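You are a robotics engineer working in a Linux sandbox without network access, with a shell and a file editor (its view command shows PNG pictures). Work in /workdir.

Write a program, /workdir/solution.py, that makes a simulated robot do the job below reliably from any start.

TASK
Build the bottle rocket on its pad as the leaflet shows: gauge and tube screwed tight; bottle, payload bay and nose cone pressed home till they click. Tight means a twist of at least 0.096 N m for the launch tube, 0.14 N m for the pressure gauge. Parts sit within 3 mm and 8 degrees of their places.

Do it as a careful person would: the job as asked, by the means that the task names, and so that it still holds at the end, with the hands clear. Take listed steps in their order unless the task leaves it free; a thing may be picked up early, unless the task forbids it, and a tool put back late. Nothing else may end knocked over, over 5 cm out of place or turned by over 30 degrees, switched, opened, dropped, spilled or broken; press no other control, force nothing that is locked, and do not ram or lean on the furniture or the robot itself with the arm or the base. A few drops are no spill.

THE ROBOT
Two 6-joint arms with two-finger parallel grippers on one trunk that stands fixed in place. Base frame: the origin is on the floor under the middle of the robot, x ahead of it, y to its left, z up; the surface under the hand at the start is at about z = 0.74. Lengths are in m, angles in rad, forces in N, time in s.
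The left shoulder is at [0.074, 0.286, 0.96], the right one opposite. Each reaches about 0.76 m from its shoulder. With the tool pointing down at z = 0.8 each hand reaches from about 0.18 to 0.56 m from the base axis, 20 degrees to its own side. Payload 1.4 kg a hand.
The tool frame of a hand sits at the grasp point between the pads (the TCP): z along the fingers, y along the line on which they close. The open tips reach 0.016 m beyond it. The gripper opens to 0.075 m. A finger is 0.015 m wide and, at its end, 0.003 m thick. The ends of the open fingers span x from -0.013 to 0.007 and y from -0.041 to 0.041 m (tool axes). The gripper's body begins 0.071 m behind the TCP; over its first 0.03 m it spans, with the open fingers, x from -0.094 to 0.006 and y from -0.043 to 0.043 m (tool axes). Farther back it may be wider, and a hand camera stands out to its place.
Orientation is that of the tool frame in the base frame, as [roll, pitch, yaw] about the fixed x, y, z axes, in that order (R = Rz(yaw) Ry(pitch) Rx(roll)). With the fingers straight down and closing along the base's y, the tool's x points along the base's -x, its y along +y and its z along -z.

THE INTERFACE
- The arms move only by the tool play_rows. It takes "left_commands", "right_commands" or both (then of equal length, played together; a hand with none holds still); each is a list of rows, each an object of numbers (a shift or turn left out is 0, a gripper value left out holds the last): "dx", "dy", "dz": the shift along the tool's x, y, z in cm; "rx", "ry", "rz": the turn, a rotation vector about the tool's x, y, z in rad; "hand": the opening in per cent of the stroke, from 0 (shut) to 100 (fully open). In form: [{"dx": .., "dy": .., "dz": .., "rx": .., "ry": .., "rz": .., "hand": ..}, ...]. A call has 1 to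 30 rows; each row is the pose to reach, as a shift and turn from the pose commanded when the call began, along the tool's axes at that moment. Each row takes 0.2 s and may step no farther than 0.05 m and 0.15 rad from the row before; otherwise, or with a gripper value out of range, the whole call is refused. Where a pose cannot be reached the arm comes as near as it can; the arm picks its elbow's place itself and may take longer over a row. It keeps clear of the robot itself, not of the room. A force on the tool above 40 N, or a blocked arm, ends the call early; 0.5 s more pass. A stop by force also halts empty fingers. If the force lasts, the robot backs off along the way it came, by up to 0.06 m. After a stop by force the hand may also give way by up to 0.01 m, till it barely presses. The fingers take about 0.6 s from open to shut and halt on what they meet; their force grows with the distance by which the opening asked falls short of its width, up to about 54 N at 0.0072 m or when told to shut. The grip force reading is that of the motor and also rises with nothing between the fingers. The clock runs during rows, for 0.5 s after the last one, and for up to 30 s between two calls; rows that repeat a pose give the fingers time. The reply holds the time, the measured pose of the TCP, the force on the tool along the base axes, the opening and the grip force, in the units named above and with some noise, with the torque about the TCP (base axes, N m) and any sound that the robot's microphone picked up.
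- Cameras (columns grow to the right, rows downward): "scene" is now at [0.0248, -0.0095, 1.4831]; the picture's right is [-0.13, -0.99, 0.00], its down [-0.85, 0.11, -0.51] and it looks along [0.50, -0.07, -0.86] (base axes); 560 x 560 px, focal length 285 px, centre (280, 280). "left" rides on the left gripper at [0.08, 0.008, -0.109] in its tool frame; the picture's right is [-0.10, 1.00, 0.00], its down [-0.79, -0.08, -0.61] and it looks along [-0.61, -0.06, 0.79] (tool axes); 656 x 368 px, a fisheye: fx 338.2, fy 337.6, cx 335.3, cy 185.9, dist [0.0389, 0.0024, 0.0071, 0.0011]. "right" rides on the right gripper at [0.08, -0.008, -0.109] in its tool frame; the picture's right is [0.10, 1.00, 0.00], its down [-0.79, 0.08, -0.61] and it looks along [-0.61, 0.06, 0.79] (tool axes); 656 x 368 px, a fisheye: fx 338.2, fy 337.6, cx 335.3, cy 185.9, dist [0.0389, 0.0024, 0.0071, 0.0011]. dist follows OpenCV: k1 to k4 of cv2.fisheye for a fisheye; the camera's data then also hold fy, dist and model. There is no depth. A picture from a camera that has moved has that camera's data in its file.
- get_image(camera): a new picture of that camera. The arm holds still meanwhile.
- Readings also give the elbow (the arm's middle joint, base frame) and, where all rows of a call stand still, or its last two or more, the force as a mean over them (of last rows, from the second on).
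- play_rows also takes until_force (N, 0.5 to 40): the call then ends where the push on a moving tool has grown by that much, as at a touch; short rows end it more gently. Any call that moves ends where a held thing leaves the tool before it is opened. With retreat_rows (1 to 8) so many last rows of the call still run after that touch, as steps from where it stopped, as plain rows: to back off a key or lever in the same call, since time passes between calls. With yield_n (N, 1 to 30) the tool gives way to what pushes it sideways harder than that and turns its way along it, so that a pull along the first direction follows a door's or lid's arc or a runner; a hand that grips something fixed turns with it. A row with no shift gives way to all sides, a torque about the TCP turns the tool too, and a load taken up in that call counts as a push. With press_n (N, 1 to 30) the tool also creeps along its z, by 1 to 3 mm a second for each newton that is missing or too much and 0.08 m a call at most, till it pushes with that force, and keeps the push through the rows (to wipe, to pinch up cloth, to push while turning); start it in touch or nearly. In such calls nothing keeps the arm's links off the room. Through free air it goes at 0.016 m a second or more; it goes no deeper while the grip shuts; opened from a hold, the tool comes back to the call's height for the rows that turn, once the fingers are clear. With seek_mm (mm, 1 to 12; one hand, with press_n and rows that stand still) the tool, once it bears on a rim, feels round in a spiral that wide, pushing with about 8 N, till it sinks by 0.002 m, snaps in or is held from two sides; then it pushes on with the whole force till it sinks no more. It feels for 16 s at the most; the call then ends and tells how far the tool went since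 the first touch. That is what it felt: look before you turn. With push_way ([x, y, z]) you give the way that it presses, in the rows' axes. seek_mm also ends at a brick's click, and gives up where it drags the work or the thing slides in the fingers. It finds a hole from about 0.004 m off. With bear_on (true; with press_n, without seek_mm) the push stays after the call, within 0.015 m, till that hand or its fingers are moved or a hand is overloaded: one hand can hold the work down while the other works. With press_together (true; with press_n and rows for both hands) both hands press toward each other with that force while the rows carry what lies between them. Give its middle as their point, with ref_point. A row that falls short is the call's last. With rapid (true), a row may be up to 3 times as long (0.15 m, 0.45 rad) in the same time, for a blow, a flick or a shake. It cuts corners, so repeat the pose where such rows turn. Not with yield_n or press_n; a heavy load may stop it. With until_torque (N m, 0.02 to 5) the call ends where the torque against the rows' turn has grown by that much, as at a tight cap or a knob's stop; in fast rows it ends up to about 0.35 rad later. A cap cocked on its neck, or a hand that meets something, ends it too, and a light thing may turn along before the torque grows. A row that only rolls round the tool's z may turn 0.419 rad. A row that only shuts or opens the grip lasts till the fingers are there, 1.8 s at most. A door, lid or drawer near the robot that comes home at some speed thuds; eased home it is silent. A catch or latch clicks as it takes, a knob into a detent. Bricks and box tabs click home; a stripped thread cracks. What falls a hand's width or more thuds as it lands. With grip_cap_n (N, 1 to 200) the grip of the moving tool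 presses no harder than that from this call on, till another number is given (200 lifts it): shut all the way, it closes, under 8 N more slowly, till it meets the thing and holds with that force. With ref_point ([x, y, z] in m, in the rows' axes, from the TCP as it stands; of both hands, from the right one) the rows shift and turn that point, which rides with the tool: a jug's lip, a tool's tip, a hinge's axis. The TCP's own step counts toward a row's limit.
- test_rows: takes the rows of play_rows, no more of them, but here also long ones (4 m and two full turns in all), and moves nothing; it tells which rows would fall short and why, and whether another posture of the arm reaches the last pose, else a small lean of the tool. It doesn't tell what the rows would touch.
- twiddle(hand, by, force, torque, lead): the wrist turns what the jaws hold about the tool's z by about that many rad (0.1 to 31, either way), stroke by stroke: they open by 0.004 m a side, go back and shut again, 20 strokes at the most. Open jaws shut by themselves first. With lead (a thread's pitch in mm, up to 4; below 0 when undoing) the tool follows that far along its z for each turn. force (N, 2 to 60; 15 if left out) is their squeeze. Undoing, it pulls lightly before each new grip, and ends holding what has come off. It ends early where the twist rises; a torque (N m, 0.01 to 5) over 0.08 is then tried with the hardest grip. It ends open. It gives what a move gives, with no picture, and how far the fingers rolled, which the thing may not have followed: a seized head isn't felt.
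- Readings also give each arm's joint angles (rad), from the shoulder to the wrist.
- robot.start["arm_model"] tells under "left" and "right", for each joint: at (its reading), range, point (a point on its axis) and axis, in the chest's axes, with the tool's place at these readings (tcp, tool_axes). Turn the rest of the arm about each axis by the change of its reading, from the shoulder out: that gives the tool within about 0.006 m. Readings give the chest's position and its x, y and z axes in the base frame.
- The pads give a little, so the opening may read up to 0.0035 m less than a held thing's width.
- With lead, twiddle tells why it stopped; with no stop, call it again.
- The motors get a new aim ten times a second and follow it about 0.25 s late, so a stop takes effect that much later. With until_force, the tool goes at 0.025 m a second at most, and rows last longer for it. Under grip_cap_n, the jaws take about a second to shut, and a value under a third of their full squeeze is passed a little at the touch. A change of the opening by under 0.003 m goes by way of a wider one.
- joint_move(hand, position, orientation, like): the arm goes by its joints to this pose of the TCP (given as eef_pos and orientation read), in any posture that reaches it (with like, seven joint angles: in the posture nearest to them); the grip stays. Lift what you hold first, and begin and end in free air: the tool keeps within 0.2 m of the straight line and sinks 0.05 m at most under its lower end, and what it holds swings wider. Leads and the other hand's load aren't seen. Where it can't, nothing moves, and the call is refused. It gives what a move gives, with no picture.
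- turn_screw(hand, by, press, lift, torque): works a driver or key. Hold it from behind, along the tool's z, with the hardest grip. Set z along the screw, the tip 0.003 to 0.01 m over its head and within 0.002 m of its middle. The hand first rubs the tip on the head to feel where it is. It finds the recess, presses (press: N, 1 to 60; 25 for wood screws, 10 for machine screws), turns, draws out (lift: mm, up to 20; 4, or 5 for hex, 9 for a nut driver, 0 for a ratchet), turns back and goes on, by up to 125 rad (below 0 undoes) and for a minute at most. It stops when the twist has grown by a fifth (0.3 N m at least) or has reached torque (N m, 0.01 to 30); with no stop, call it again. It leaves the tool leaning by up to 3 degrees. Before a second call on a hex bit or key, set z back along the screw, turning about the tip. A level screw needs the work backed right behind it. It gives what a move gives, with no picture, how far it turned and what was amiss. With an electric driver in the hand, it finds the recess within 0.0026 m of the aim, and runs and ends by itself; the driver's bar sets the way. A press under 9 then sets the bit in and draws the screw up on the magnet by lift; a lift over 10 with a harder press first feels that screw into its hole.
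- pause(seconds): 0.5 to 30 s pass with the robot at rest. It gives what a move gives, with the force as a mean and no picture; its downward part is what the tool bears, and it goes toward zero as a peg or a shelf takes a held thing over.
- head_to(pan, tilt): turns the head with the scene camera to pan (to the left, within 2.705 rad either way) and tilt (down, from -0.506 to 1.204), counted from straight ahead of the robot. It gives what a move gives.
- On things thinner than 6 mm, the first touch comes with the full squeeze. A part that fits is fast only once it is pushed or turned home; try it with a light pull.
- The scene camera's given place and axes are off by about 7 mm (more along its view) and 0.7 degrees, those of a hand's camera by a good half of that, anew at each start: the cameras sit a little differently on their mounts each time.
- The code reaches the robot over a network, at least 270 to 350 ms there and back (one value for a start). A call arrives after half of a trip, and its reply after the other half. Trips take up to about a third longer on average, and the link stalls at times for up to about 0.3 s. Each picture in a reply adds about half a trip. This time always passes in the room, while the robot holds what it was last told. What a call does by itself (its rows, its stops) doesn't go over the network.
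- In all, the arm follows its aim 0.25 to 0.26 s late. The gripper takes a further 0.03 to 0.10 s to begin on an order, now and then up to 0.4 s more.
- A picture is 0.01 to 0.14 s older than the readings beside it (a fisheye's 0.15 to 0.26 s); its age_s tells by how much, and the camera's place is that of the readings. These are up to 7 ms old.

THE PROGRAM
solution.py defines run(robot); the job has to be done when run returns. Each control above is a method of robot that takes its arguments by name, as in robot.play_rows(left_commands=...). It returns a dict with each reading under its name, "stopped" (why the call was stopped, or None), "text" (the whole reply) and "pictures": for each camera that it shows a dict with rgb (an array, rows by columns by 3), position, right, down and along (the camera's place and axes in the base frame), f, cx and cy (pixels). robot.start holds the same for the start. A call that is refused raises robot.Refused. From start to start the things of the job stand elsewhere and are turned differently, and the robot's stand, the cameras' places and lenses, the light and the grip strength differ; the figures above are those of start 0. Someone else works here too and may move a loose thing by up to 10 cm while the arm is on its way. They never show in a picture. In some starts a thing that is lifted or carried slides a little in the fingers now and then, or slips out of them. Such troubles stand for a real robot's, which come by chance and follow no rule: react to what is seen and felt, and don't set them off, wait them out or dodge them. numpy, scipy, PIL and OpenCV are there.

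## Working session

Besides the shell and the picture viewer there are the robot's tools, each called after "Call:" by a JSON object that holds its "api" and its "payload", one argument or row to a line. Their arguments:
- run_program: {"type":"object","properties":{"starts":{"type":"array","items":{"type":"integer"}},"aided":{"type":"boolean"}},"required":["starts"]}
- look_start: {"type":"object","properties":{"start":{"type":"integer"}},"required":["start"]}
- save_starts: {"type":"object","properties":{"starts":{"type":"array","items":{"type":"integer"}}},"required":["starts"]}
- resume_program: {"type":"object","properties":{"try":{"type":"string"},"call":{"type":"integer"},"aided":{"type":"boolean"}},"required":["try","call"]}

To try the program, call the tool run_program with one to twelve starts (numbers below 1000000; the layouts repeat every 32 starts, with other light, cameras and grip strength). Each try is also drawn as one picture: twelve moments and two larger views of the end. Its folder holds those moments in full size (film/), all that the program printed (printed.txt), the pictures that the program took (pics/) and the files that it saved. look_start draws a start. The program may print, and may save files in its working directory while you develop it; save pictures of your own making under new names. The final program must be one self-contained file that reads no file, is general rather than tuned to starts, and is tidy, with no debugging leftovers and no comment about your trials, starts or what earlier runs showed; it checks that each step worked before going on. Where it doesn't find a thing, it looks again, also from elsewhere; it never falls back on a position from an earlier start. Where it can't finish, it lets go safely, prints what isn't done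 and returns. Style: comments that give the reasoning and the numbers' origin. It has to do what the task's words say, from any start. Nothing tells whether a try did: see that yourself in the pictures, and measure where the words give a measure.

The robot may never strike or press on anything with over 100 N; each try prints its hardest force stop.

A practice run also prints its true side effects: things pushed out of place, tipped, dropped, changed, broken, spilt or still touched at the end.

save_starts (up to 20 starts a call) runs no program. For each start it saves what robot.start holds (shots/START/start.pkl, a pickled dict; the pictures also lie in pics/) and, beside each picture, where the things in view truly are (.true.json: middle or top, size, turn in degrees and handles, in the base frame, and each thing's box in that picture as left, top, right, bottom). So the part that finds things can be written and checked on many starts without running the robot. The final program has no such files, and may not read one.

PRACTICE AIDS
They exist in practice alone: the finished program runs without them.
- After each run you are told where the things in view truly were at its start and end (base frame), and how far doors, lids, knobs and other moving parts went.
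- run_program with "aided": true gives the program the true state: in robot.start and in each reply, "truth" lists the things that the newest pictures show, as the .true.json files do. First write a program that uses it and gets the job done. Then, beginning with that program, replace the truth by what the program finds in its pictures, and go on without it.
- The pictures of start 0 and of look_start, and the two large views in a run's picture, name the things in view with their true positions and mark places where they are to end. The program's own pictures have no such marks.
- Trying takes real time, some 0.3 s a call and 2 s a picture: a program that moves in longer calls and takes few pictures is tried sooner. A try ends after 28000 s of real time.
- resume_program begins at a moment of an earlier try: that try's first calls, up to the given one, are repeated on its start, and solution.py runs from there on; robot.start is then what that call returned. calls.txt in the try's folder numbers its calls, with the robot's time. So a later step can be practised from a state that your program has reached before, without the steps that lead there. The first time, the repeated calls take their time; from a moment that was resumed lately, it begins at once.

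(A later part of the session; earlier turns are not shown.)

```bash
cd /workdir; cat src/m_job.py
```

```text
# ---------------------------------------------------------------------------
# The job
# ---------------------------------------------------------------------------

# The leaflet's steps: the part, its base, the height of its seat over the base's foot, and its fit.
STEPS = [('gauge', 'stud', 0, Fit(0.0115, 0.0115, 0.0015, rests=0.006)),
         ('tube', 'socket', 0.004, Fit(0.016, 0.016, 0.0015, rests=0.006)),
         ('seal', 'tube', 0.016, Fit(0.079, 0.079, 0.001, rests=0.07, push=0, shove=0)),
         ('collar', 'tube', -0.004, Fit(0.028, 0.099, 0.0012)),
         ('can', 'collar', 0.038, Fit(0.008, 0.061, 0.0012)),
         *[('fin', 'can', 0, Fit(0.0443, 0.052, 0.0006, push=0, shove=3))] * 4,
         ('bottle', 'tube', 0.024, Fit(0.071, 0.073, 0.001, push=7, snaps=True)),
         ('bay', 'bottle', 0.117, Fit(0.022, 0.022, 0.001, push=7, snaps=True)),
         ('ballast', 'bay', 0.0245, Fit(0.008, 0.008, 0.0015, push=1)),
         ('chute', 'ballast', 0.013, Fit(0.005, 0.007, 0.0015, push=1)),
         ('nose', 'bay', 0.024, Fit(0.0086, 0.0475, 0.001, push=7, snaps=True))]
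LATE_PARTS = ('bottle', 'bay', 'ballast', 'chute', 'nose')
PITCH = 0.002
THREADS = dict(gauge=0.4, tube=0.28)
ANY_TURN = np.arange(0, TURN, SPIN_STEP)


class Job(Hands):
    def work(self):
        self.survey()
        self.persist(self.look_ahead)
        for number, step in enumerate(STEPS):
            if done(self, number, step[0]): continue #DEV
            mark(self) #DEV
            self.persist(self.add, *step)
            if step[0] in ('fin', 'bottle', 'nose') and not self.free_rails():
                self.persist(self.square_fins, (2 if step[0] == 'fin' else 4) * DEG)

    def persist(self, task, *arguments):
        for self.world.setbacks in range(10):
            try:
                return task(*arguments)
            except Trouble as trouble:
                note('TROUBLE', trouble) #DEV
                last = trouble
                with contextlib.suppress(Trouble):
                    self.recover()
        raise last

    def recover(self):
        """Get the hands free of whatever went wrong."""
        thing = self.held()
        if thing and (thing.built or thing.screwed or self.has_clicked(thing.seat)):
            self.let_go(thing.seat)
        elif thing:
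            thing.parent.ease()
            self.lift(thing, 0)

    def add(self, kind, base_kind, height, fit):
        """Fetch a part and fit it."""
        base, held = self.parts[base_kind], self.held()
        # After setbacks a new grip may do better.
        if held and (held.kind != kind or self.world.setbacks % 3 == 2 or self.can_is_cocked()):
            self.set_aside(held)
        self.rotate_can(0)
        thing = self.held() or self.parts.get(kind) or self.next_fin()
        note(f'=== {kind}') #DEV
        seat = thing.seat if thing.seat and thing.seat.base is base else None     # of an earlier attempt
        if seat and not thing.found and kind not in THREADS and not fit.snaps:
            with contextlib.suppress(Trouble):
                return self.check_seat(seat)
        self.seek(thing)
        if seat and thing.parent is base:
            low = seat.height() < fit.rests + 0.005
            if low and kind in THREADS:
                return self.screw(seat)
            if low and fit.snaps and self.world.setbacks % 4:
                self.take_in_place(seat, DEG)
                self.press_down(seat)
                return self.finish(seat)
            if self.shows_home(seat):
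                return self.confirm(seat)
            if kind == 'seal' and lean(seat.there()) > COCKED and self.world.setbacks % 3:
                return self.tap(seat)

        def goals(router):
            if kind == 'fin':
                return ([router.station(base.pose() @ rail, base, fit) for rail in self.free_rails()]
                        + ([] if router.in_hand else self.turned_rails(router, fit)))
            return [router.station(base.pose() @ frame(height * UP), base, fit, ANY_TURN, kind in THREADS)]

        thing.screwed = False
        seat = self.bring(thing, goals)
        return self.screw(seat) if kind in THREADS else self.finish(seat)

    def finish(self, seat):
        clicked = self.has_clicked(seat)
        self.let_go(seat)
        self.confirm(seat, clicked)

    def bring(self, thing, goals):
        """Take a thing to one of the stations that goals(router) gives, by way of other places if
        need be, and lower it there. Returns its seat; it is still held."""
        for _ in range(14):
            self.seek(self.parts['pad'])
            self.seek(thing)
            leg = self.next_leg(thing, goals)
            if leg.cost == np.inf:
                self.make_room(thing)
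                continue
            note(f'leg {leg.cost:.1f} {leg.arm.name} tilt {math.degrees(math.acos(-leg.grip.pose[2, 2])):.0f}', 'goal' if leg.end is leg.goal else 'air' if leg.meeting else leg.end.pose[:3, 3] * 100) #DEV
            if leg.goal.turn:
                self.rotate_can(leg.goal.turn)
            elif thing.parent not in self.arms:
                self.take(thing, leg.arm, leg.grip, leg.taken_at)
                self.lift(thing)
            elif leg.meeting:
                self.hand_over(thing, *leg.meeting)
            else:
                base, pose = leg.end.base, spun(leg.end.pose, leg.left_at)
                seat = Seat(thing, base, inv(base.pose()) @ pose if base else pose, leg.end.fit)
                self.lower(seat)
                if leg.end is leg.goal:
                    return seat
                self.let_go(seat)
        raise Trouble(f'the {thing.kind} has been set down time and again')

    def next_leg(self, thing, goals):
        """Plan a thing's route. Odd grips are thought of only if the good ones won't do well."""
        router = Router(self.world, thing, self.grip if thing.parent in self.arms else None)
        leg = router.route(goals(router))
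        if router.in_hand or leg.cost < 5 * LEG_COST:
            return leg
        router = Router(self.world, thing, odd=True)
        return min(leg, router.route(goals(router)), key=lambda leg: leg.cost)

    def loose_parts(self):
        return [t for t in self.world.things if t.found and t.parent is None and t.kind not in FURNITURE]

    def can_take(self, thing):
        return any(Router(self.world, thing, odd=odd).source().cost.min() < 8 for odd in (False, True))

    def make_room(self, thing):
        """Set aside a part that keeps the hands from a thing, or else draw the thing nearer."""
        for other in sorted(self.loose_parts(), key=lambda t: norm(t.place() - thing.place()))[:5]:
            if other is not thing and not self.held():
                other.found = False
                helps = self.can_take(thing)
                other.found = True
                if helps and not self.can_take(thing) and self.can_take(other):
                    return self.set_aside(other)
        self.rake(thing)

    def look_ahead(self):
        """Set aside the parts that the finished rocket would shut in."""
        rocket = self.parts['rocket']
        for thing in filter(None, [self.held(), *self.loose_parts()]):
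            rocket.found = True
            shut_in = thing.kind in LATE_PARTS and not self.can_take(thing)
            rocket.found = False
            if thing.parent in self.arms or shut_in and self.can_take(thing):
                self.set_aside(thing)

    def set_aside(self, thing):
        """Put a part well clear of the rocket, of the robot, and of the ways to the farthest parts."""
        note(f'=== aside {thing.kind}') #DEV
        avoid = [np.linspace(self.parts['socket'].place(), (0.15, 0, TABLE), 9)]
        avoid += [np.linspace(shoulder(np.sign(t.place()[1])), t.place(), 20)[8:]
                  for t in self.loose_parts() if t is not thing and t.place()[0] > 0.62]

        def goals(router):
            stations = [station for more in router.relays() for station in more if not station.giver]
            for station in stations:
                apart = norm((np.vstack(avoid) - station.pose[:3, 3])[:, :2]).min()
                station.cost += 0 if station.base else (max(0.2 - apart, 0) / 0.03) ** 2
            return stations

        self.let_go(self.bring(thing, goals))

    def shows_home(self, seat):
        """Whether the last look found a thing in its seat: within the task's 3 mm, and upright."""
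        there = seat.there()
        note(f'home? {seat.thing.kind}', there[:3, 3] * 1e3, 'lean %.1f' % (lean(there) / DEG), 'score %.2f' % self.world.scores.get(seat.thing, np.nan)) #DEV
        return self.world.scores.get(seat.thing, 0) > 0.13 and abs(there[2, 3]) < 0.003 and lean(there) < COCKED

    def confirm(self, seat, felt=False):
        """Count a part as built if it has been felt to be fast in its seat, or shows there.
        If it doesn't at once, each hand in turn goes to have a better look."""
        thing, lookouts, views = seat.thing, list(self.arms), []
        while not (self.shows_home(seat) or felt):
            if not lookouts:
                self.doubt(thing)
                if not thing.found:
                    self.world.find(thing, views, 0.4)
                    note('  find', thing.kind, self.world.polls, thing.parent and thing.parent.kind) #DEV
                raise Trouble(f'the {thing.kind} does not sit in its place')
            self.lend_an_eye(lookouts.pop(), thing, [])
            views += self.look_closely(thing)
        thing.put(seat.base, spun(seat.local, heading(seat.there()[:3, 0])), six(0.4, 0.4, 0.6, 0.4, 0.4, 1))
        thing.built = True

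    def check_seat(self, seat):
        """See whether a part that is not in a hand has dropped into its seat."""
        thing = seat.thing
        thing.put(seat.base, seat.local, six(0.8, 0.8, 3, 1.5, 1.5, 1.5))
        thing.found = True
        self.world.scores.pop(thing, None)
        self.confirm(seat)

    def tap(self, seat):
        """Free the seal where it has jammed askew on the tube, by a tap on its high side."""
        note('=== tap') #DEV
        thing, tube = seat.thing, seat.base
        high = -unit(thing.pose()[:3, 2] * [1, 1, 0])
        rise = (thing.middle() - tube.place())[2]
        router = Router(self.world, thing)
        router.grips = pokes()
        station = router.station(frame(tube.place() + 0.0135 * high + (rise + 0.008) * UP))
        costs = station.cost + [grip.cost for grip in router.grips]
        i, j = np.unravel_index(costs.argmin(), costs.shape)
        if costs[i, j] == np.inf:
            raise Trouble('no way to tap the seal down')
        arm = self.arms[i]

        def aim(height):
            """The tool, with its lowest corner so high over the seal's middle."""
            spot = tube.place() + 0.0135 * high + (rise + height) * UP
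            return spun(frame(spot), station.spin[i, j]) @ router.grips[j].pose

        arm.opening = 0
        self.travel(arm, aim(0.04))
        self.look(arm, tube)
        arm.line(aim(0.025))
        for height in (0.018, 0.013, 0.008, 0.003, -0.002):
            arm.trim(aim((arm.tool[:3, 3] - aim(0)[:3, 3])[2]), 0.7)
            arm.line(aim(height), 0.005)
            note('  tap', offset(aim(0), arm.tool)[:3] * 1e3, arm.force) #DEV
        arm.line(aim(0.04))
        self.check_seat(seat)

    def screw(self, seat):
        """Turn a part clockwise, stroke by stroke, until two strokes running find it tight."""
        thing = seat.thing
        note(f'=== screw {thing.kind}') #DEV
        thing.screwed = True
        if thing.parent in self.arms:
            self.park(self.other(thing.parent))
            self.stroke(seat, self.room_to_turn(thing))
            self.let_go(seat)
            mark(self) #DEV
        arm, grip, spin, angle = Router(self.world, thing).swing(-TURN)
        self.take(thing, arm, grip, spin)
        total, was_tight = 0, False
        while True:
            went, tight = self.stroke(seat, angle)
            total -= went
            note(f'total {total / TURN:.2f}') #DEV
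            self.leave(seat)
            if tight and was_tight or total > 5 * TURN:
                break
            was_tight = tight
            arm.follow(self.arc(arm, thing.pose() @ grip.pose, thing.pose(), -went), 0.02)
            self.look(arm, thing)
            note('height %.1f' % (1e3 * seat.height())) #DEV
            arm.settle(spun(thing.pose(), -went) @ grip.pose)
            self.shut(thing, arm, grip, -went)
        self.draw_back(arm, thing)
        if not tight:
            raise Trouble(f'the {thing.kind} does not get tight')
        self.confirm(seat, total > 1.2 * TURN)

    def stroke(self, seat, angle):
        """Turn a held part by up to angle. Returns how far it went, and whether it is tight."""
        arm, axis = seat.thing.parent, seat.base.pose()
        start = shifted(arm.tool, -0.003 * UP)
        free = arm.follow(self.arc(arm, start, axis, angle, -angle / TURN * PITCH), 0.012, until_torque=0.15)
        went = stop = self.turned(start, arm.tool, angle / 2)
        note(f'stroke {went:.2f} of {angle:.2f} M', (arm.moment * 100), 'F', arm.force, 'lag %.0f' % (arm.roll_lag() * 1e3)) #DEV
        if free or arm.stopped == 'out of reach' and went < -0.3:
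            return went, False
        arm.lead[3:] = 0
        aim, upright = went, -arm.tool[2, 2]
        while aim > max(angle - 0.1, stop - 0.7):
            aim -= 0.05 if arm.roll_lag() < 0.015 else 0.025
            arm.line(shifted(swung(start, axis[:3, 3], rot_z(aim)), aim / TURN * PITCH * UP))
            went = self.turned(start, arm.tool, angle / 2)
            note(f'  step {aim:.3f} {went:.3f} M', (arm.moment * 100), 'F', arm.force, 'lag %.0f' % (arm.roll_lag() * 1e3)) #DEV
            if arm.roll_lag() > 0.01 + 0.09 * THREADS[seat.thing.kind] * upright:
                return went, True
        return went, False

    def room_to_turn(self, thing):
        router = Router(self.world, thing, self.grip)
        costs = router.costs(spun(thing.pose(), -np.arange(1, 19) * SPIN_STEP), 0)[self.arms.index(thing.parent), :, -1]
        return -SPIN_STEP * max(np.cumprod(costs < costs[0] + 2.5).sum(), 1)

    def free_rails(self):
        taken = [fin.local[:3, 3] for fin in self.world.fins if fin.built]
        return [rail for rail in RAILS if all(norm(rail[:3, 3] - p) > 0.02 for p in taken)]

    def next_fin(self):
        """One that has gone astray, else the nearest: its slot is then free for passing on the far ones."""
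        return min((fin for fin in self.world.fins if not fin.built),
                   key=lambda fin: fin.place()[0] * (fin.known() and fin.parent is not self.parts['can']))

    def turned_rails(self, router, fit):
        """The stations that a fin could go to if the can, which is loose, were turned first."""
        can, rails = self.parts['can'], self.free_rails()
        saved, options = can.local, []
        askew = heading((inv(self.parts['pad'].pose()) @ can.pose())[:3, 0])
        for facing in np.arange(0, TURN, 15 * DEG) - askew:
            turn, rail = min(((wrap(facing - heading(rail[:3, 0])), rail) for rail in rails), key=lambda p: abs(p[0]))
            can.local = spun(saved, turn)
            station = router.station(can.pose() @ rail, can, fit)
            station.cost += 1 + 0.2 * abs(turn) + 0.3 * (abs(wrap(askew + turn, TURN / 4)) > 0.1)
            station.turn = turn * (abs(turn) > 0.1)
            options.append(station)
        can.local = saved
        return options

    def can_is_cocked(self):
        return self.parts['can'].built and lean(self.parts['can'].local) > COCKED

    def rotate_can(self, angle):
        """Turn the can on the collar, and set it upright if it isn't."""
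        can, collar, seat = self.parts['can'], self.parts['collar'], self.parts['can'].seat
        while (cocked := self.can_is_cocked()) or abs(angle) > 1.5 * DEG:
            note(f'turn can {angle / DEG:.0f} {cocked}') #DEV
            arm, part = self.take_in_place(seat, angle or DEG)
            if cocked:
                arm.settle(seat.tool(0.01))
                arm.press(seat.tool(0), can.place(), 3)
            start = arm.tool
            arm.follow(self.arc(arm, start, collar.pose(), part), 0.012)
            arm.settle(swung(start, collar.place(), rot_z(part)))
            angle -= self.turned(start, arm.tool, part)
            self.let_go(seat)
            self.confirm(seat)

    def square_fins(self, within):
        """See that the fins stand square to the pad, as the leaflet shows them. The can is loose, and
        whatever rubs on it turns it."""
        can = self.parts['can']
        for _ in range(3):
            views = [self.look(arm, self.parts['pad']) for arm in self.arms if not arm.parked]
            turn = max(np.arange(-40, 50, 5) * DEG,
                       key=lambda a: self.world.poll(can, spun(can.pose(), a), views)[0] - 0.1 * abs(a))
            self.world.anchor(can, can.parent, spun(can.local, turn), six(0.4, 0.4, 0.6, 0.4, 0.4, 4), views)
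            askew = wrap(heading((inv(self.parts['pad'].pose()) @ can.pose())[:3, 0]), TURN / 4)
            note(f'askew {askew / DEG:.1f}') #DEV
            if abs(askew) < within:
                return
            self.rotate_can(-askew)

    def wind_up(self):
        """Put down what is still held, and get the hands clear."""
        for _ in range(3):
            with contextlib.suppress(Trouble):
                self.recover()
                if self.held():
                    self.set_aside(self.held())
        for arm in self.arms:
            with contextlib.suppress(Trouble):
                self.park(arm)

    def missing(self):
        return [thing.kind for thing in self.world.things
                if thing.kind in HOLDS and not thing.built]


def run(robot):
    job = Job(robot)
    try:
        job.work()
    except Trouble as trouble:
        print(f'Given up, because {trouble}. Not fitted: {", ".join(job.missing()) or "nothing"}.')
    job.wind_up()
```

```bash
cd /workdir; cat src/l_hands.py
```

```text
# ---------------------------------------------------------------------------
# Taking, lowering, turning and letting go
# ---------------------------------------------------------------------------

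@dataclass
class Seat:
    """The place that a thing is to take: at local on a base, or in the room if there is none."""
    thing: Thing
    base: Thing
    local: np.ndarray
    fit: Fit
    aside: np.ndarray = 0       # where it is being tried, counted from where it seems to be

    def pose(self):
        return self.base.pose() @ self.local if self.base else self.local

    def there(self):
        """The thing's pose, counted from the seat."""
        return inv(self.pose()) @ self.thing.pose()

    def height(self):
        return self.there()[2, 3]

    def tool(self, height):
        """Where the tool is when the thing that it holds is so high over the seat."""
        return shifted(self.pose() @ frame(height * UP), self.aside) @ inv(self.thing.local)

    def haunts(self):
        """Poses on the base in which a thing that is missed may turn up: home, or caught on the mouth."""
        poses = [shifted(self.local, height * UP) for height in (0, self.fit.mouth) if self.base]
        if self.base and self.thing.kind == 'seal':     # it cants, and jams with its low side on the tube
            poses += [self.local @ frame((self.fit.mouth - 0.004) * UP, rot(22 * DEG * level(a * DEG)))
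                      @ frame(-self.thing.shape.centre) for a in range(0, 360, 45)]
        return poses

    def guesses(self):
        """Offsets at which to try the thing: a sunflower spiral, whose points lie evenly a play apart."""
        return [0.75 * self.fit.play * math.sqrt(k) * level(2.4 * k) for k in range(12)]


class Hands(Scout):
    def __init__(self, robot):
        super().__init__(robot)
        self.grip = None    # the grip that was taken last
        for thing in self.parts['tube'], *self.world.fins:
            thing.seat = Seat(thing, thing.parent, thing.local, INTO_RACK)

    def held(self):
        return next((thing for thing in self.world.things if thing.parent in self.arms), None)

    @staticmethod
    def holds(arm, grip):
        """Whether the fingers have stopped where the thing's width should stop them."""
        return abs(arm.gap - grip.width) < min(0.003, 0.6 * grip.width)

    def take(self, thing, arm, grip, spin):
        """Close the hand on a thing. It is looked at on the way, as it may have been moved."""
        planned = thing.pose()

        def aim(back, up=0):
            return shifted(spun(thing.pose(), spin) @ grip.pose @ frame([0, 0, -back]), up * UP)

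        # Fingers that stand on the table can't be steered, so the hand is brought in line above it.
        balls = placed(aim(0), hand_balls(grip.opening))
        over = max(self.world.ground(thing.place()) + 0.0045 - (balls[:, 2] - balls[:, 3]).min(), 0)
        arm.opening = grip.opening
        self.travel(arm, aim(grip.back))
        for back in (grip.back, 0):
            self.look(arm, thing)
            if thing.parent not in self.arms and self.world.scores.get(thing, 1) < (0.1 if thing.parent else 0.2):
                self.doubt(thing)
                raise Trouble(f'the {thing.kind} is not where it was')
            if norm(offset(planned, thing.pose()) / six(15, 15, 15, 20, 20, 20)) > 1:
                raise Trouble(f'the {thing.kind} has moved')
            if back:
                arm.settle(aim(back), 0.002, 0.004, 2)
                arm.line(aim(0.012, over))
                arm.trim(aim(0.012, over))
            arm.settle(aim(0, over), pace=0.004)
        if over > 0.003:
            arm.press(aim(0), thing.place(), 2.5)      # the table sets the height better than the joints can
        elif over > 0.001:
            arm.line(aim(0, -over / 2), 0.004)
        self.shut(thing, arm, grip, spin)

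    def take_in_place(self, seat, angle):
        """Take hold of a part where it sits. Returns the arm, and how much of angle it can turn it by."""
        arm, grip, spin, part = Router(self.world, seat.thing).swing(angle)
        self.take(seat.thing, arm, grip, spin)
        seat.local, seat.aside = spun(seat.local, heading(seat.there()[:3, 0])), 0
        return arm, part

    def doubt(self, thing):
        """Have a thing sought anew, unless it is in a hand or part of the rocket."""
        if thing.known() and thing.parent not in self.arms and not thing.built:
            thing.missed_at += [thing.middle()] * (thing.parent is None)
            self.world.lose(thing)

    def shut(self, thing, arm, grip, spin):
        arm.grip(grip.shut, SQUEEZE[thing.kind])
        note(f'gap {arm.gap * 1e3:.1f}') #DEV
        thing.touched, arm.heard = True, ''
        if not self.holds(arm, grip):
            self.release(arm, grip)
            self.doubt(thing)
            raise Trouble(f'the {thing.kind} is not well between the fingers')
        # The pads centre the thing between them and square it to their faces.
        seen, meant = inv(arm.tool) @ spun(thing.pose(), spin), inv(grip.pose)
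        point = carry(meant, grip.point)
        local = shifted(swung(meant, point, rot_y(offset(meant, seen)[4])),
                        (carry(seen, grip.point) - point) * [1, 0, 1])
        for rider in self.world.things:
            if rider.parent is thing:
                rider.local = frame(R=rot_z(-spin)) @ rider.local
        thing.put(arm, local, six(1, 0.4, 1, 0.7, 2, 0.7), point)
        self.grip = grip

    @staticmethod
    def release(arm, grip):
        arm.grip(grip.opening)
        arm.line(arm.tool @ frame([0, 0, -grip.back]), 0.012)

    def rake(self, thing):
        """Draw a part nearer with the fingertips, which reach farther out than they can grip."""
        upright = thing.parent is None and lean(thing.pose()) < COCKED
        hook = upright and thing.kind in HOLLOWS and Router(self.world, thing).hook()
        if not hook:
            self.doubt(thing)
            raise Trouble(f'no way to bring the {thing.kind} to its place')
        arm, tool, pull = hook
        note(f'=== rake {thing.kind}') #DEV
        arm.opening = 0
        self.travel(arm, shifted(thing.pose() @ tool, 0.02 * UP))
        for height in (0.02, 0.01):
            self.look(arm, thing)
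            arm.settle(shifted(thing.pose() @ tool, height * UP))
        # Sent 5 mm too low, the tips bear on the part with some 2 N.
        start = shifted(thing.pose() @ tool, -0.005 * UP)
        arm.line(start, 0.004)
        arm.follow(arm.reach([shifted(start, k * pull) for k in np.linspace(0, 1, 8)]), 0.006)
        arm.line(shifted(arm.tool, 0.04 * UP))
        self.world.lose(thing)

    def hand_over(self, thing, tool, grip, spin):
        """Hold a thing out at a pose of the tool, and take it from there with the other hand."""
        giver, held_by = thing.parent, self.grip
        self.travel(giver, tool)
        self.watch(thing)
        self.take(thing, self.other(giver), grip, spin)
        self.release(giver, held_by)
        self.park(giver)
        self.watch(thing)

    def watch(self, thing, base=None):
        """Look at a held thing, and at its base. It may have slid up or down the pads, or tipped."""
        arm, grip, before = thing.parent, self.grip, thing.local
        gone = not self.holds(arm, grip)
        if not gone:
            up = arm.tool[2, :3]
            thing.blur(six(0.2, 0.1, 0.6, 0.1, 0.7, 0.1), carry(thing.local, grip.point),
                       rot_y(math.atan2(up[0], up[2])))
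            self.look_closely(thing, *[base] * bool(base))
            # The fingers don't close on the seal's going, so only the pictures tell of that.
            slid = norm(carry(grip.pose @ thing.local, grip.point) - grip.point)
            gone = thing.kind == 'seal' and (self.world.scores.get(thing, 1) < 0.13 or slid > 0.01)
        if gone:
            self.world.lose(thing)
            self.release(arm, grip)
            raise Trouble(f'the {thing.kind} is no longer between the fingers')
        if base and self.world.scores.get(base, 1) < UNSEEN:
            if self.world.scores.get(self.parts['pad'], 1) < SEEN:
                self.doubt(self.parts['pad'])
            raise Trouble(f'the {base.kind} is not where it was')
        if base and base.built and lean(base.local) > COCKED:
            raise Trouble(f'the {base.kind} has been cocked')
        if base and (self.world.scores.get(thing, 1) < 0.1 or norm(offset(before, thing.local)[3:]) > 10 * DEG):
            raise Trouble(f'the {thing.kind} does not sit in the hand as it did')

    def lift(self, thing, height=LIFT):
        """Lift a held thing; if it is still on its seat, then until it is clear of that."""
        arm, seat = thing.parent, thing.seat
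        if seat and norm(seat.there()[:2, 3]) < 0.025:
            height = max(height, seat.fit.clear + HOVER - seat.height())
        arm.line(shifted(arm.tool, (height + 2 * SAG) * UP), 0.01)
        self.watch(thing)

    def lower(self, seat):
        """Bring a held thing over its seat and down into it. Where it meets a rim, it is lifted
        off and tried a little to one side: the joints stick too much for it to be rubbed in."""
        thing, fit, arm = seat.thing, seat.fit, seat.thing.parent
        arm.heard = ''
        self.travel(arm, seat.tool(fit.clear + HOVER))
        self.watch(thing, seat.base)
        thing.seat = seat
        start = fit.gate() + 0.0115
        for height in np.linspace(fit.clear + 0.014, start, 2 + int((fit.clear - fit.gate()) / 0.02)):
            arm.line(seat.tool(height))
            arm.trim(seat.tool(height), 0.7)
        if seat.base:
            down = (fit.rests - seat.height()) * UP
            self.lend_an_eye(arm, thing, [down, down - self.grip.back * arm.tool[:3, 2], 0.02 * UP])
        for seat.aside in seat.guesses():
            sunk = self.sink(seat, start) and self.press_down(seat)
            if seat.base and seat.base.built:
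                seat.base.blur(six(0.7, 0.7, 0.2, 0.3, 0.3, 4))     # rubbing may have dragged it round
            if sunk or not seat.base or self.has_clicked(seat):
                return
            # On turning back, the joints' friction swallows 8 to 14 mm of the command.
            arm.line(seat.tool(start + 0.015), 0.01)
            arm.line(seat.tool(start))
            # Meeting the rim may have pushed it askew.
            thing.blur(six(1, 0.1, 1.5, 0.3, 4, 0.3), carry(thing.local, self.grip.point))
        raise Trouble(f'the {thing.kind} does not go in')

    def sink(self, seat, asked):
        """Lower a thing from the height to which it has been sent, for as long as it follows, and steer
        its foot to the seat's axis on the way. Returns whether it has got past the mouth.

        The steps are even, since each change of pace shifts the sticking joints by up to 2 mm."""
        thing, fit, arm = seat.thing, seat.fit, seat.thing.parent
        behind = 0
        note(f'aligned {thing.kind} aside', seat.aside * 1e3) #DEV
        for i in itertools.count():
            if i in (0, 2) and seat.base:
                self.watch(thing, seat.base)
            before = seat.height()
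            if before < fit.rests + 0.001:
                break
            step = 0.008 if before < fit.mouth - 0.004 else np.clip(2 * fit.play, 0.0018, 0.004)
            step = min(step, before - fit.rests + 0.001)
            asked -= step
            arm.line(seat.tool(asked), 0.006)
            height = seat.height()
            aim = seat.tool(height)
            note(f'  to {asked * 1e3:.1f} h {height * 1e3:.1f} off', (thing.place() - (aim @ thing.local)[:3, 3])[:2] * 1e3, offset(aim, arm.tool)[3:] / DEG, 'F', arm.force, arm.heard) #DEV
            if (seat.base and fit.mouth - 0.015 < height < fit.gate() + 0.002
                    and norm(carry(aim, thing.local[:3, 3]) - thing.place()) > 0.0045):
                return False        # it is sliding down the outside
            # In free air, too, the hand sticks now and then for up to 7 mm of the command. So falling
            # behind counts only at heights where there is something to meet.
            may_meet = thing.kind != 'seal' and (height < fit.mouth + 0.003 or abs(height - fit.gate()) < 0.003)
            behind = max(behind + step - (before - height), 0) * may_meet
            if before - height < 0.4 * step and (behind > 0.006 or height - asked > 0.014):
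                break
            if behind < 0.0035 and before > fit.mouth - 0.001:
                # Each step lands some 0.5 mm astray, so ever less is made of a single miss.
                arm.trim(aim, max(0.8 - 0.15 * i, 0.35) * np.array([1, 1, 0, 0.5, 0.5, 0.5]), thing.place())
        return seat.height() < max(fit.mouth - 0.003, fit.rests + 0.003)

    def press_down(self, seat):
        """Press a thing on for as long as it gives. Returns whether it has gone all the way."""
        thing, fit, arm = seat.thing, seat.fit, seat.thing.parent
        for _ in range(10):
            before = seat.height()
            force = fit.push if before < fit.rests + 0.002 else fit.shove
            if force:
                arm.press(seat.tool(before), thing.place(), force)
                note(f'  press h {seat.height() * 1e3:.1f} off', offset(seat.tool(seat.height()), arm.tool) / six(*[1] * 6), 'F', arm.force, arm.heard) #DEV
            if seat.height() > before - 0.0015:
                break
        return self.click_home(seat) if fit.snaps else not fit.shove or seat.height() < fit.rests + 0.004

    @staticmethod
    def has_clicked(seat):
        """Whether the part that is held over a seat has been heard to snap into it."""
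        return seat and seat.fit.snaps and 'snap' in seat.thing.parent.heard

    def click_home(self, seat):
        """Press a part ever harder until it has clicked and is down. Returns whether it is.

        A pull would tell nothing: the rocket stands loose on its tube and would come along."""
        thing, arm = seat.thing, seat.thing.parent
        for force in (11, 16, 22):
            if seat.height() > 0.012 or self.has_clicked(seat) and seat.height() < 0.0015:
                break
            arm.press(seat.tool(seat.height()), thing.place(), force)
            note(f'  click {force} h {seat.height() * 1e3:.1f} F', arm.force, arm.heard) #DEV
        return seat.height() < (0.006 if self.has_clicked(seat) else 0.002)

    def let_go(self, seat):
        """Open the hand, draw it back, and see where the thing has come to rest."""
        arm = seat.thing.parent
        arm.ease()
        self.leave(seat)
        self.draw_back(arm, seat.thing)

    def draw_back(self, arm, thing):
        arm.line(arm.tool @ frame([0, 0, -self.grip.back]), 0.012)
        self.look_closely(thing)

    def leave(self, seat):
        """Open the hand. The thing is taken to stay upright over its seat, turned as it was held."""
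        there = seat.there()
        seat.thing.parent.grip(self.grip.opening)
        if seat.base:
            shift, sigma = np.clip(there[2, 3], 0, 0.006) / 2 * UP, six(0.8, 0.8, 4, 1.5, 1.5, 1.5)
        else:
            shift, sigma = seat.local[:3, :3] @ there[:3, 3] * [1, 1, 0], six(2, 2, 0.1, 0, 0, 2)
        seat.thing.put(seat.base, spun(shifted(seat.local, shift), heading(there[:3, 0])), sigma)

    @staticmethod
    def arc(arm, start, axis, angle, sink=0.0):
        """The joint readings that swing the tool from start about the z of axis, sinking on the way."""
        shares = np.linspace(0, 1, int(abs(angle) / 0.05) + 2)[1:]
        return arm.reach([shifted(swung(start, axis[:3, 3], rot(axis[:3, 2] * angle * k)), -sink * k * UP)
                          for k in shares])

    @staticmethod
    def turned(start, end, about):
        """The turn about the upright from one pose to another; it is taken to be near about."""
        return wrap(heading((end @ inv(start))[:3, 0]) - about) + about
```

```bash
cd /workdir; cat src/j_plan.py
```

```text
# ---------------------------------------------------------------------------
# Choosing grips, and routes for a thing that one grip can't take all the way
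# ---------------------------------------------------------------------------

@dataclass
class Grip:
    pose: np.ndarray    # the tool in the thing's frame
    point: np.ndarray   # the middle between the pads, in the thing's frame
    width: float        # the opening that is read when the thing is held
    opening: float      # the opening with which the fingers pass over it
    back: float         # how far the tool draws back along its z to be clear of it
    cost: float
    shut: float = 0     # the opening that is asked for in order to hold it


# Where each kind is best held, in mm: the point's x and height, the way that the tool leans
# (degrees), how far toward the fingertips the point lies from the TCP, the least height of the tips
# (they stay over the table and over the rim of what the part sinks into), the part's width there,
# and the lean that suits best.
HOLDS = dict(
    gauge=[(0, 22, 0, 5, 9, 40, 10)],
    tube=[(0, 80, 0, 3, 60, 20, 10)],
    seal=[(0, 4, 0, 12, 0.5, 33, 10)],
    collar=[(0, 40, 0, 3, 20, 48, 15)],
    can=[(0, 52, 45, 4, 30, 61, 20)],
    fin=[(30, 42, 180, 3, 20, 4, 30), (38, 34, 180, 6, 20, 4, -10), (27, 40, 0, 3, 20, 4, -40)],
    bottle=[(0, 115, 0, 3, 80, 52, 30)],
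    bay=[(0, 14, 0, 5, 3, 60, 15)],
    ballast=[(0, 13.5, 0, 12.5, 10.3, 43, 10)],
    chute=[(0, 22, 0, 5, 9, 27, 15)],
    nose=[(0, 36, 0, 8, 12, 59, 20)])
# Other places by which a part can be held if it has fallen or is hard to get at: the point's x and
# height, the axes of a tool that would come straight down there, and the width.
ODD_HOLDS = dict(
    gauge=[(0, z, DOWN, width) for z, width in ((17, 40), (25, 40), (6, 23))],
    tube=[(0, z, DOWN, 20) for z in (25, 47, 75)],
    seal=[(0, z, DOWN, 33) for z in (3, 5)],
    collar=[(0, z, DOWN, 48) for z in (12, 26, 41)],
    can=[(0, z, rot_z(45 * DEG) @ DOWN, 61) for z in (9, 31, 55)],
    fin=[(22, 30, DOWN, 4), (42, 18, DOWN, 4), (27.5, 8, rot_z(TURN / 4) @ DOWN, 55),
         (27.5, 16, rot_z(TURN / 4) @ DOWN, 55), (6, 32, rot_x(TURN / 4), 64)],
    bottle=[(0, z, DOWN, 52) for z in (72, 95, 120)],
    bay=[(0, z, DOWN, width) for z, width in ((6, 60), (19, 60), (29, 52))],
    ballast=[(0, z, DOWN, 43) for z in (4, 9, 14)],
    chute=[(0, z, DOWN, 27) for z in (8, 17, 26)],
    nose=[(0, z, DOWN, 59) for z in (10, 26, 42)])
# Where a fingertip can be put into a part to draw it along: how far on this side of its axis, and how high.
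HOLLOWS = dict(seal=(0, 0.005), ballast=(0.003, 0.016), bay=(0.012, 0.029))
# The squeeze in N: gentle for what is hollow or soft, hard for the thin tube that has to be screwed.
SQUEEZE = dict(gauge=20, tube=45, seal=4, collar=10, can=15, fin=20, bottle=12, bay=20, ballast=20,
               chute=10, nose=15)


def tried_grip(kind, pose, point, width, spare, cost):
    """A list with that grip, if the hand then touches the thing with its pads alone."""
    shape = SHAPES[kind]
    balls = placed(pose, hand_balls(min(width + 3, 1.1 * width) * MM))
    back = np.clip(0.028 - carry(inv(pose), shape.corners)[:, 2].min(), 0.04, 0.085)
    # The pads give by about 1 mm, and the bottle a little itself. The seal is squeezed by 1.9 mm:
    # at 0.44 N a mm that holds it, yet leaves it round enough to pass over the tube.
    read = (width - dict(bottle=3, seal=1.9, fin=0.4, tube=2).get(kind, 0.8)) * MM
    grip = Grip(pose, point, read, min((width + spare) * MM, STROKE), back, cost, read * (kind == 'seal'))
    return [grip] if (shape.distance(balls[:, :3]) - balls[:, 3]).min() > 0 else []


@functools.cache
def good_grips(kind):
    grips = []
    tips = np.array([(x, 0, FINGER[0, 0]) for x in FINGER[0, 1:3]]) * MM
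    for (x, z, facing, depth, lowest, width, best), tilt in itertools.product(HOLDS[kind], range(-40, 71, 10)):
        # A shallow grip is taken nearer to the corner of the tips that hangs lowest.
        within = np.array([4 * math.sin(tilt * DEG) * (depth > 10), 0, depth]) * MM
        point = np.array([x, 0, z]) * MM
        pose = frame(point, pointing(facing * DEG, tilt * DEG)) @ frame(-within)
        pose[2, 3] += max(0, lowest * MM - carry(pose, tips)[:, 2].min())
        grips += tried_grip(kind, pose, point, width, 16, min(0.5 * ((tilt - best) / 40) ** 2, 1.5))
    return grips


@functools.cache
def odd_grips(kind):
    """Grips from all sides, out to the very tips; a round part holds even a little short of its middle."""
    grips = []
    for (x, z, axes, width), tilt in itertools.product(ODD_HOLDS[kind], range(-175, 181, 5)):
        pads = [(0, 4, 0), (0, 9, 0.3), (0, 12.5, 0.8), (4, 13, 1.2), (-3.5, 13, 1.2)]
        if kind != 'fin' and 30 < tilt < 70:
            pads += [(aside, 15 + 0.08 * width, 3) for aside in (-4, 0)]
        point = np.array([x, 0, z]) * MM
        off_centre = norm(point - SHAPES[kind].centre) / 0.04
        for aside, depth, cost in pads * (tilt % 15 == 0 or 40 < tilt < 60):
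            pose = frame(point, axes @ rot_y(tilt * DEG)) @ frame([-aside * MM, 0, -depth * MM])
            grips += tried_grip(kind, pose, point, width, 9, 1.5 + cost + off_centre)
    return grips


def forks():
    """With the bottle on, the fingers can't get round the can. They turn it by forking a fin loosely."""
    return [dataclasses.replace(grip, pose=RAILS[0] @ grip.pose, point=carry(RAILS[0], grip.point),
                                width=0.0065, shut=0.0065) for grip in good_grips('fin')]


def pokes():
    """Ways to put the lowest corner of the shut fingertips on a spot."""
    corner = frame(-np.array([FINGER[0, 1], 0, FINGER[0, 0]]) * MM)
    return [Grip(frame(R=pointing(0, tilt * DEG)) @ corner, np.zeros(3), 0, 0, 0.03, abs(tilt - 25) / 40)
            for tilt in range(15, 56, 10)]


def likenesses(kind):
    """The turns about its own axis that make no difference to a thing."""
    return np.arange(0, TURN, dict(fin=TURN, can=TURN / 4).get(kind, SPIN_STEP))


SPIN_STEP = 10 * DEG
LIFT = 0.03         # takes any part out of its holder


@dataclass
class Fit:
    """How a part goes onto its base. Heights are those of its foot over its seat, in m."""
    mouth: float        # where the close fit begins
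    clear: float        # where it is above everything
    play: float         # how far off it may be at the mouth and still go in
    rests: float = 0    # where the hand leaves off lowering it
    push: float = 3     # the force, in N, with which it is pressed down there
    shove: float = 4    # the force with which it is helped on if it sticks before that
    snaps: bool = False

    def gate(self):
        """The height at which the part has to be in line."""
        return self.clear if self.clear < self.mouth + 0.01 else self.mouth


SET_DOWN, INTO_RACK = Fit(0.011, 0.004, 0.004, push=1), Fit(0.009, 0.009, 0.0015, push=1)
HOVER = 0.018
COCKED = 6 * DEG    # the task allows 8 degrees


@dataclass
class Station:
    """A pose in which a thing is taken or left, and what that costs with each arm and grip."""
    pose: np.ndarray
    cost: np.ndarray    # by arm and grip
    spin: np.ndarray    # by arm and grip: the best turn of the thing about its own axis
    base: Thing = None  # what it rests on there
    fit: Fit = None
    giver: Arm = None   # for a station in the air: the arm that hands the thing to the other
    turn: float = 0     # how far the base has to be turned first


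class Router:
    """Plans how one thing gets from where it is to where it belongs."""

    def __init__(self, world, thing, held_by=None, odd=False):
        """held_by is the grip in which the thing is now. With odd, odd grips may be used to take it."""
        self.world, self.thing, self.in_hand = world, thing, bool(held_by)
        extra = []
        if held_by:
            extra = [dataclasses.replace(held_by, pose=inv(thing.local), cost=0)]
        elif odd:
            self.grips = odd_grips(thing.kind)
            costs = self.source().cost + [grip.cost for grip in self.grips]
            best = {}       # for each arm and each way of the tool
            for arm, i in zip(*np.unravel_index(np.argsort(costs, None)[:np.isfinite(costs).sum()], costs.shape)):
                best.setdefault((arm, *self.grips[i].pose[:3, 1:3].ravel().round(2)), i)
            extra = [self.grips[i] for i in set(best.values())]
        self.grips = good_grips(thing.kind) + extra
        if thing.kind == 'can' and world.parts['bottle'].built:
            self.grips = forks()

    def costs(self, poses, rise):
        """What it costs each arm to hold the thing at some poses with each grip, to draw back from
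        there, and to lift it. The cost grows from 0 as a joint nears its end or the hand an obstacle."""
        grips = self.grips
        tools = poses[..., None, :, :] @ np.array([grip.pose for grip in grips])
        back = tools @ frame([[0, 0, -grip.back] for grip in grips])
        gaps = np.broadcast_to([grip.opening for grip in grips], tools.shape[:-2])
        costs = np.full((2, *gaps.shape), np.inf)
        for arm, cost in zip(self.world.arms, costs):
            space = Space(self.world, arm, [self.thing], other_arm=False)
            q = arm.solve(np.array([tools, back, shifted(tools, rise * UP)]))
            # Near a straight elbow, a few mm more of reach take a great deal of its range.
            margin = np.minimum(slack(q), 0.5 * (q[..., 2] - 0.45)).min(0)
            able = (margin > 0.02) & (tools[..., 2, 2] < 0.5)
            if able.any():
                q = q[:, able]
                room = np.min([space.clearance(k, gaps[able], grazing=True) for k in q], 0)
                cost[able] = (np.where(room > 0.001, (np.maximum(0.012 - room, 0) / 0.007) ** 2, np.inf)
                              + (np.maximum(0.3 - margin[able], 0) / 0.2) ** 2
                              + 0.3 * (q[0, :, 4] - TURN / 4) ** 2 + 0.08 * q[0, :, 5] ** 2)
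        # After a setback the costs are shaken up, so that the same thing is not tried over and over.
        setbacks = self.world.setbacks
        return costs + max(setbacks - 1, 0) * np.random.default_rng(setbacks).random(costs.shape)

    def station(self, pose, base=None, fit=SET_DOWN, spins=None, to_turn=False):
        """With to_turn, the hand should be able to go on clockwise from there."""
        spins = likenesses(self.thing.kind) if spins is None else spins
        costs = self.costs(spun(pose, spins), max(LIFT, fit.clear + HOVER))
        if to_turn:
            easy = costs < costs.min((0, 1, 2)) + 3
            run = np.cumprod([np.roll(easy, k, 1) for k in range(1, 16)], 0).sum(0) * SPIN_STEP
            costs += 1.5 / (run + 0.3)
        return Station(pose, costs.min(1), spins[costs.argmin(1)], base, fit)

    def source(self):
        pose = self.thing.pose()
        if self.in_hand:
            cost = np.full((2, len(self.grips)), np.inf)
            cost[self.world.arms.index(self.thing.parent), -1] = 0
            return Station(pose, cost, cost)
        return self.station(pose)

    def spots(self):
        """Some free places on the table, well within the area in which things have stood."""
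        world, thing = self.world, self.thing
        hull = ConvexHull(np.array(world.footprint)).equations
        points = grid(np.subtract(*AREA), (np.array(AREA[1]) / 0.01).astype(int), 0.02).reshape(-1, 2)
        points = points[(points @ hull[:, :2].T + hull[:, 2]).max(1) < 0]
        points = np.c_[points, np.full(len(points), TABLE)]
        solids = Space(world, world.arms[0], [thing]).solids
        room = np.min([shape.distance(carry(T, points + z * UP)) - berth
                       for T, shape, berth in solids for z in (0.01, 0.06)], 0)
        spots = []
        for i in np.argsort(-np.minimum(room, 0.09) + 0.02 * points[:, 0]):
            if room[i] > thing.shape.high[0] + 0.02 and all(norm(points[i] - p) > 0.055 for p in spots):
                spots.append(points[i])
        return spots[:24]

    def relays(self):
        """Ever more places where the thing might be set down for a new grip."""
        world, kind = self.world, self.thing.kind
        yield []
        if kind == 'fin':
            rack = world.parts['rack']
            taken = [fin.place() for fin in world.fins if fin.known() and fin.parent not in world.arms]
            yield [self.station(T, rack, INTO_RACK) for T in rack.pose() @ np.array(RACK_SLOTS)
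                   if all(norm(T[:3, 3] - p) > 0.02 for p in taken)]
        spots, step = self.spots(), dict(fin=45, can=30).get(kind, 360)
        spins = likenesses(kind)[::1 if step < 360 else 2]
        yield [self.station(frame(p, rot_z(yaw * DEG)), spins=spins)
               for p in spots for yaw in range(0, 90 if kind == 'can' else 360, step)]
        arms = np.arange(2)[:, None] + np.zeros(len(self.grips))
        yield [Station(None, np.where(arms == i, HANDOVER_COST, np.inf), arms * 0, giver=arm)
               for i, arm in enumerate(world.arms)]

    def route(self, goals):
        """The first leg of the cheapest route to one of some stations."""
        stations = [self.source(), *goals]
        for more in self.relays():
            stations += more
            leg = self.first_leg(stations, len(goals))
            if leg.cost < 2 * LEG_COST + 1.5:
                return leg
        while leg.end and leg.end.giver:
            leg.meeting = self.meeting(leg.arm, leg.grip, leg.then)
            if leg.meeting:
                break
            leg.end.cost[self.world.arms.index(leg.arm), [grip is leg.grip for grip in self.grips]] = np.inf
            leg = self.first_leg(stations, len(goals))
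        return leg

    def first_leg(self, stations, goals):
        """Of the cheapest route from the first station to one of the next so many."""
        price = np.array([grip.cost / 2 for grip in self.grips])
        only_good = np.where(np.arange(len(price)) < len(good_grips(self.thing.kind)), 0, np.inf)
        arrive = np.float32([station.cost + price for station in stations])
        leave = np.float32([np.where(self.world.arms[0] is s.giver, [[np.inf], [0]], [[0], [np.inf]]) + price
                            if s.giver else s.cost + price for s in stations])
        leave[1:] += only_good
        legs = np.array([(arrive + cost).min((1, 2)) for cost in leave]) + LEG_COST
        legs[1:1 + goals] = np.inf
        total, before = dijkstra(np.where(legs < np.inf, legs, 0), indices=0, return_predecessors=True)
        stops = [1 + total[1:1 + goals].argmin()]
        if total[stops[0]] == np.inf:
            return Leg(np.inf)
        while before[stops[0]]:
            stops.insert(0, before[stops[0]])
        at = np.unravel_index((leave[0] + arrive[stops[0]]).argmin(), leave[0].shape)
        end, then, goal = (stations[stop] for stop in (stops[0], stops[:2][-1], stops[-1]))
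        return Leg(total[stops[-1]], self.world.arms[at[0]], self.grips[at[1]], stations[0].spin[at],
                   end, end.spin[at], then, goal)

    def meeting(self, giver, held_by, then):
        """How an arm can hand the thing to the other, for the way on to a station: the pose of the
        giver's tool, and the taker's grip with its turn about the thing's axis. None if it can't."""
        taker = self.world.arms[self.world.arms[0] is giver]
        theirs = placed(held_by.pose, hand_balls(np.array([held_by.width, held_by.opening])))
        theirs = np.vstack([*theirs, theirs[1] - [*held_by.pose[:3, 2] * 0.02, 0]])
        takes = []
        for grip, onward in zip(good_grips(self.thing.kind), then.cost[self.world.arms.index(taker)]):
            for spin in likenesses(self.thing.kind)[::3 if self.thing.kind != 'can' else 1] if onward < np.inf else ():
                pose = spun(np.eye(4), spin) @ grip.pose
                own = np.vstack([placed(pose @ frame([0, 0, -back]), hand_balls(gap))
                                 for back, gap in ((0, grip.width), (0, grip.opening), (0.02, grip.opening))])
                room = room_between(own, theirs)
                if room > 0.002:
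                    takes.append((grip, spin, inv(held_by.pose) @ pose,
                                  grip.cost + onward + (max(0.012 - room, 0) / 0.007) ** 2))
        if not takes:
            return None
        tools = np.array([frame(place, pointing(-giver.side * yaw * DEG, tilt * DEG) @ rot_z(roll * DEG))
                          for place in MEETING_PLACES for yaw in (20, 45, 70, 95) for tilt in (15, 40, 65, 90)
                          for roll in range(-120, 121, 30)])
        q = giver.solve(tools)
        tools, q = tools[slack(q) > 0.15], q[slack(q) > 0.15]
        meets = tools[:, None] @ np.array([take[2] for take in takes])
        r = taker.solve(np.array([meets, meets @ frame([0, 0, -0.08])]))
        margin = np.minimum(slack(r).min(0), slack(q)[:, None])
        costs = (np.where(margin > 0.1, (np.maximum(0.5 - margin, 0) / 0.3) ** 2, np.inf)
                 + [take[3] for take in takes] + 5 * tools[:, None, 2, 3])
        spaces = [Space(self.world, arm, [self.thing], other_arm=False) for arm in (giver, taker)]
        for i, j in zip(*np.unravel_index(np.argsort(costs, None)[:min(np.isfinite(costs).sum(), 300)], costs.shape)):
            links = link_balls(giver.chain(q[i])[0]), link_balls(taker.chain(r[0, i, j])[0])
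            hands = placed(tools[i], BODY_BALLS), placed(meets[i, j], BODY_BALLS)
            if min(spaces[0].clearance(q[i:i + 1], STROKE).min(), spaces[1].clearance(r[:, i, j], STROKE).min(),
                   room_between(np.vstack([links[0], hands[0]]), links[1]),
                   room_between(links[0], hands[1])) > 0.02:
                return tools[i], *takes[j][:2]
        return None

    def hook(self):
        """How best to put the shut fingertips into a low, hollow part and draw it toward a shoulder:
        the arm, the tool's pose in the thing's frame, and the pull. None if there is no way."""
        world, thing, options = self.world, self.thing, []
        yaw, tilt, roll = np.array(list(itertools.product(
            range(-20, 21, 10), range(38, 72, 3), range(-90, 91, 10)))).T * DEG
        for arm in world.arms:
            bearing = heading(thing.place() - shoulder(arm.side))
            pull, (near, height) = -0.06 * level(bearing), HOLLOWS[thing.kind]
            tools = frame(thing.place() + near * unit(pull) + height * UP,
                          pointing(bearing + yaw, tilt) @ rot_z(roll)) @ frame([0, 0, -FINGER[0, 0] * MM])
            q = arm.solve(np.array([shifted(tools, move) for move in (0 * UP, 0.02 * UP, pull / 2, pull)]))
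            able = np.flatnonzero(slack(q).min(0) > 0.1)
            if len(able) and all(world.free(thing, shifted(thing.pose(), k * pull)) for k in (0.6, 1.2)):
                space = Space(world, arm, [thing], other_arm=False)
                room = np.min([space.clearance(k[able], 0.0, grazing=True) for k in q], 0)
                costs = (np.maximum(0.4 - slack(q).min(0)[able], 0) / 0.2) ** 2 + (np.maximum(0.012 - room, 0) / 0.007) ** 2
                options += [(cost + tilt[i], arm, inv(thing.pose()) @ tools[i], pull)
                            for i, cost in zip(able[room > 0.001], costs[room > 0.001])]
        return min(options, key=first)[1:] if options else None

    def swing(self, angle):
        """How best to take hold of the thing to turn it about its axis: the arm, the grip, the turn
        of the thing at which to begin, and how much of angle is done in one stroke."""
        thing, step = self.thing, math.copysign(SPIN_STEP, angle)
        around = np.arange(0, TURN, SPIN_STEP)
        costs = self.costs(spun(thing.pose(), around), 0)
        starts = np.rint(likenesses(thing.kind) / SPIN_STEP).astype(int)
        count = min(math.ceil(angle / step), 18)
        ahead = costs[:, (starts + np.arange(count + 1)[:, None] * int(np.sign(angle))) % len(around)]
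        # What rides on the thing turns with the hand, so it need only be missed at the start.
        riders = self.world.group(thing)[1:]
        for (i, start), (j, grip) in itertools.product(enumerate(starts), enumerate(self.grips * bool(riders))):
            balls = placed(spun(thing.pose(), around[start]) @ grip.pose, hand_balls(grip.opening))
            room = min((r.shape.distance(carry(inv(r.pose()), balls[:, :3])) - balls[:, 3]).min() for r in riders)
            ahead[:, :, i, j] += np.inf if room < 0.001 else (max(0.008 - room, 0) / 0.005) ** 2
        done = np.minimum(np.arange(1, count + 1) * SPIN_STEP, abs(angle))
        worst = np.maximum.accumulate(ahead, 1)[:, 1:]
        total = worst + [grip.cost for grip in self.grips] + (1.5 * min(abs(angle), 3) / done)[:, None, None]
        a, n, i, j = np.unravel_index(total.argmin(), total.shape)
        if total[a, n, i, j] == np.inf:
            raise Trouble(f'no way to turn the {thing.kind}')
        return self.world.arms[a], self.grips[j], around[starts[i]], math.copysign(done[n], angle)


@dataclass
class Leg:
    cost: float             # of the whole route
    arm: Arm = None
    grip: Grip = None
    taken_at: float = 0     # the turn about the thing's own axis with which the grip is taken
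    end: Station = None
    left_at: float = 0      # the same where it is left
    then: Station = None    # the station after that
    goal: Station = None
    meeting: tuple = None   # if the leg ends in the air: see Router.meeting()


LEG_COST, HANDOVER_COST = 2.5, 1.5
MEETING_PLACES = [(x, y, z) for x in (0.33, 0.42) for y in (-0.1, 0.1) for z in (0.93, 1.06)]
```

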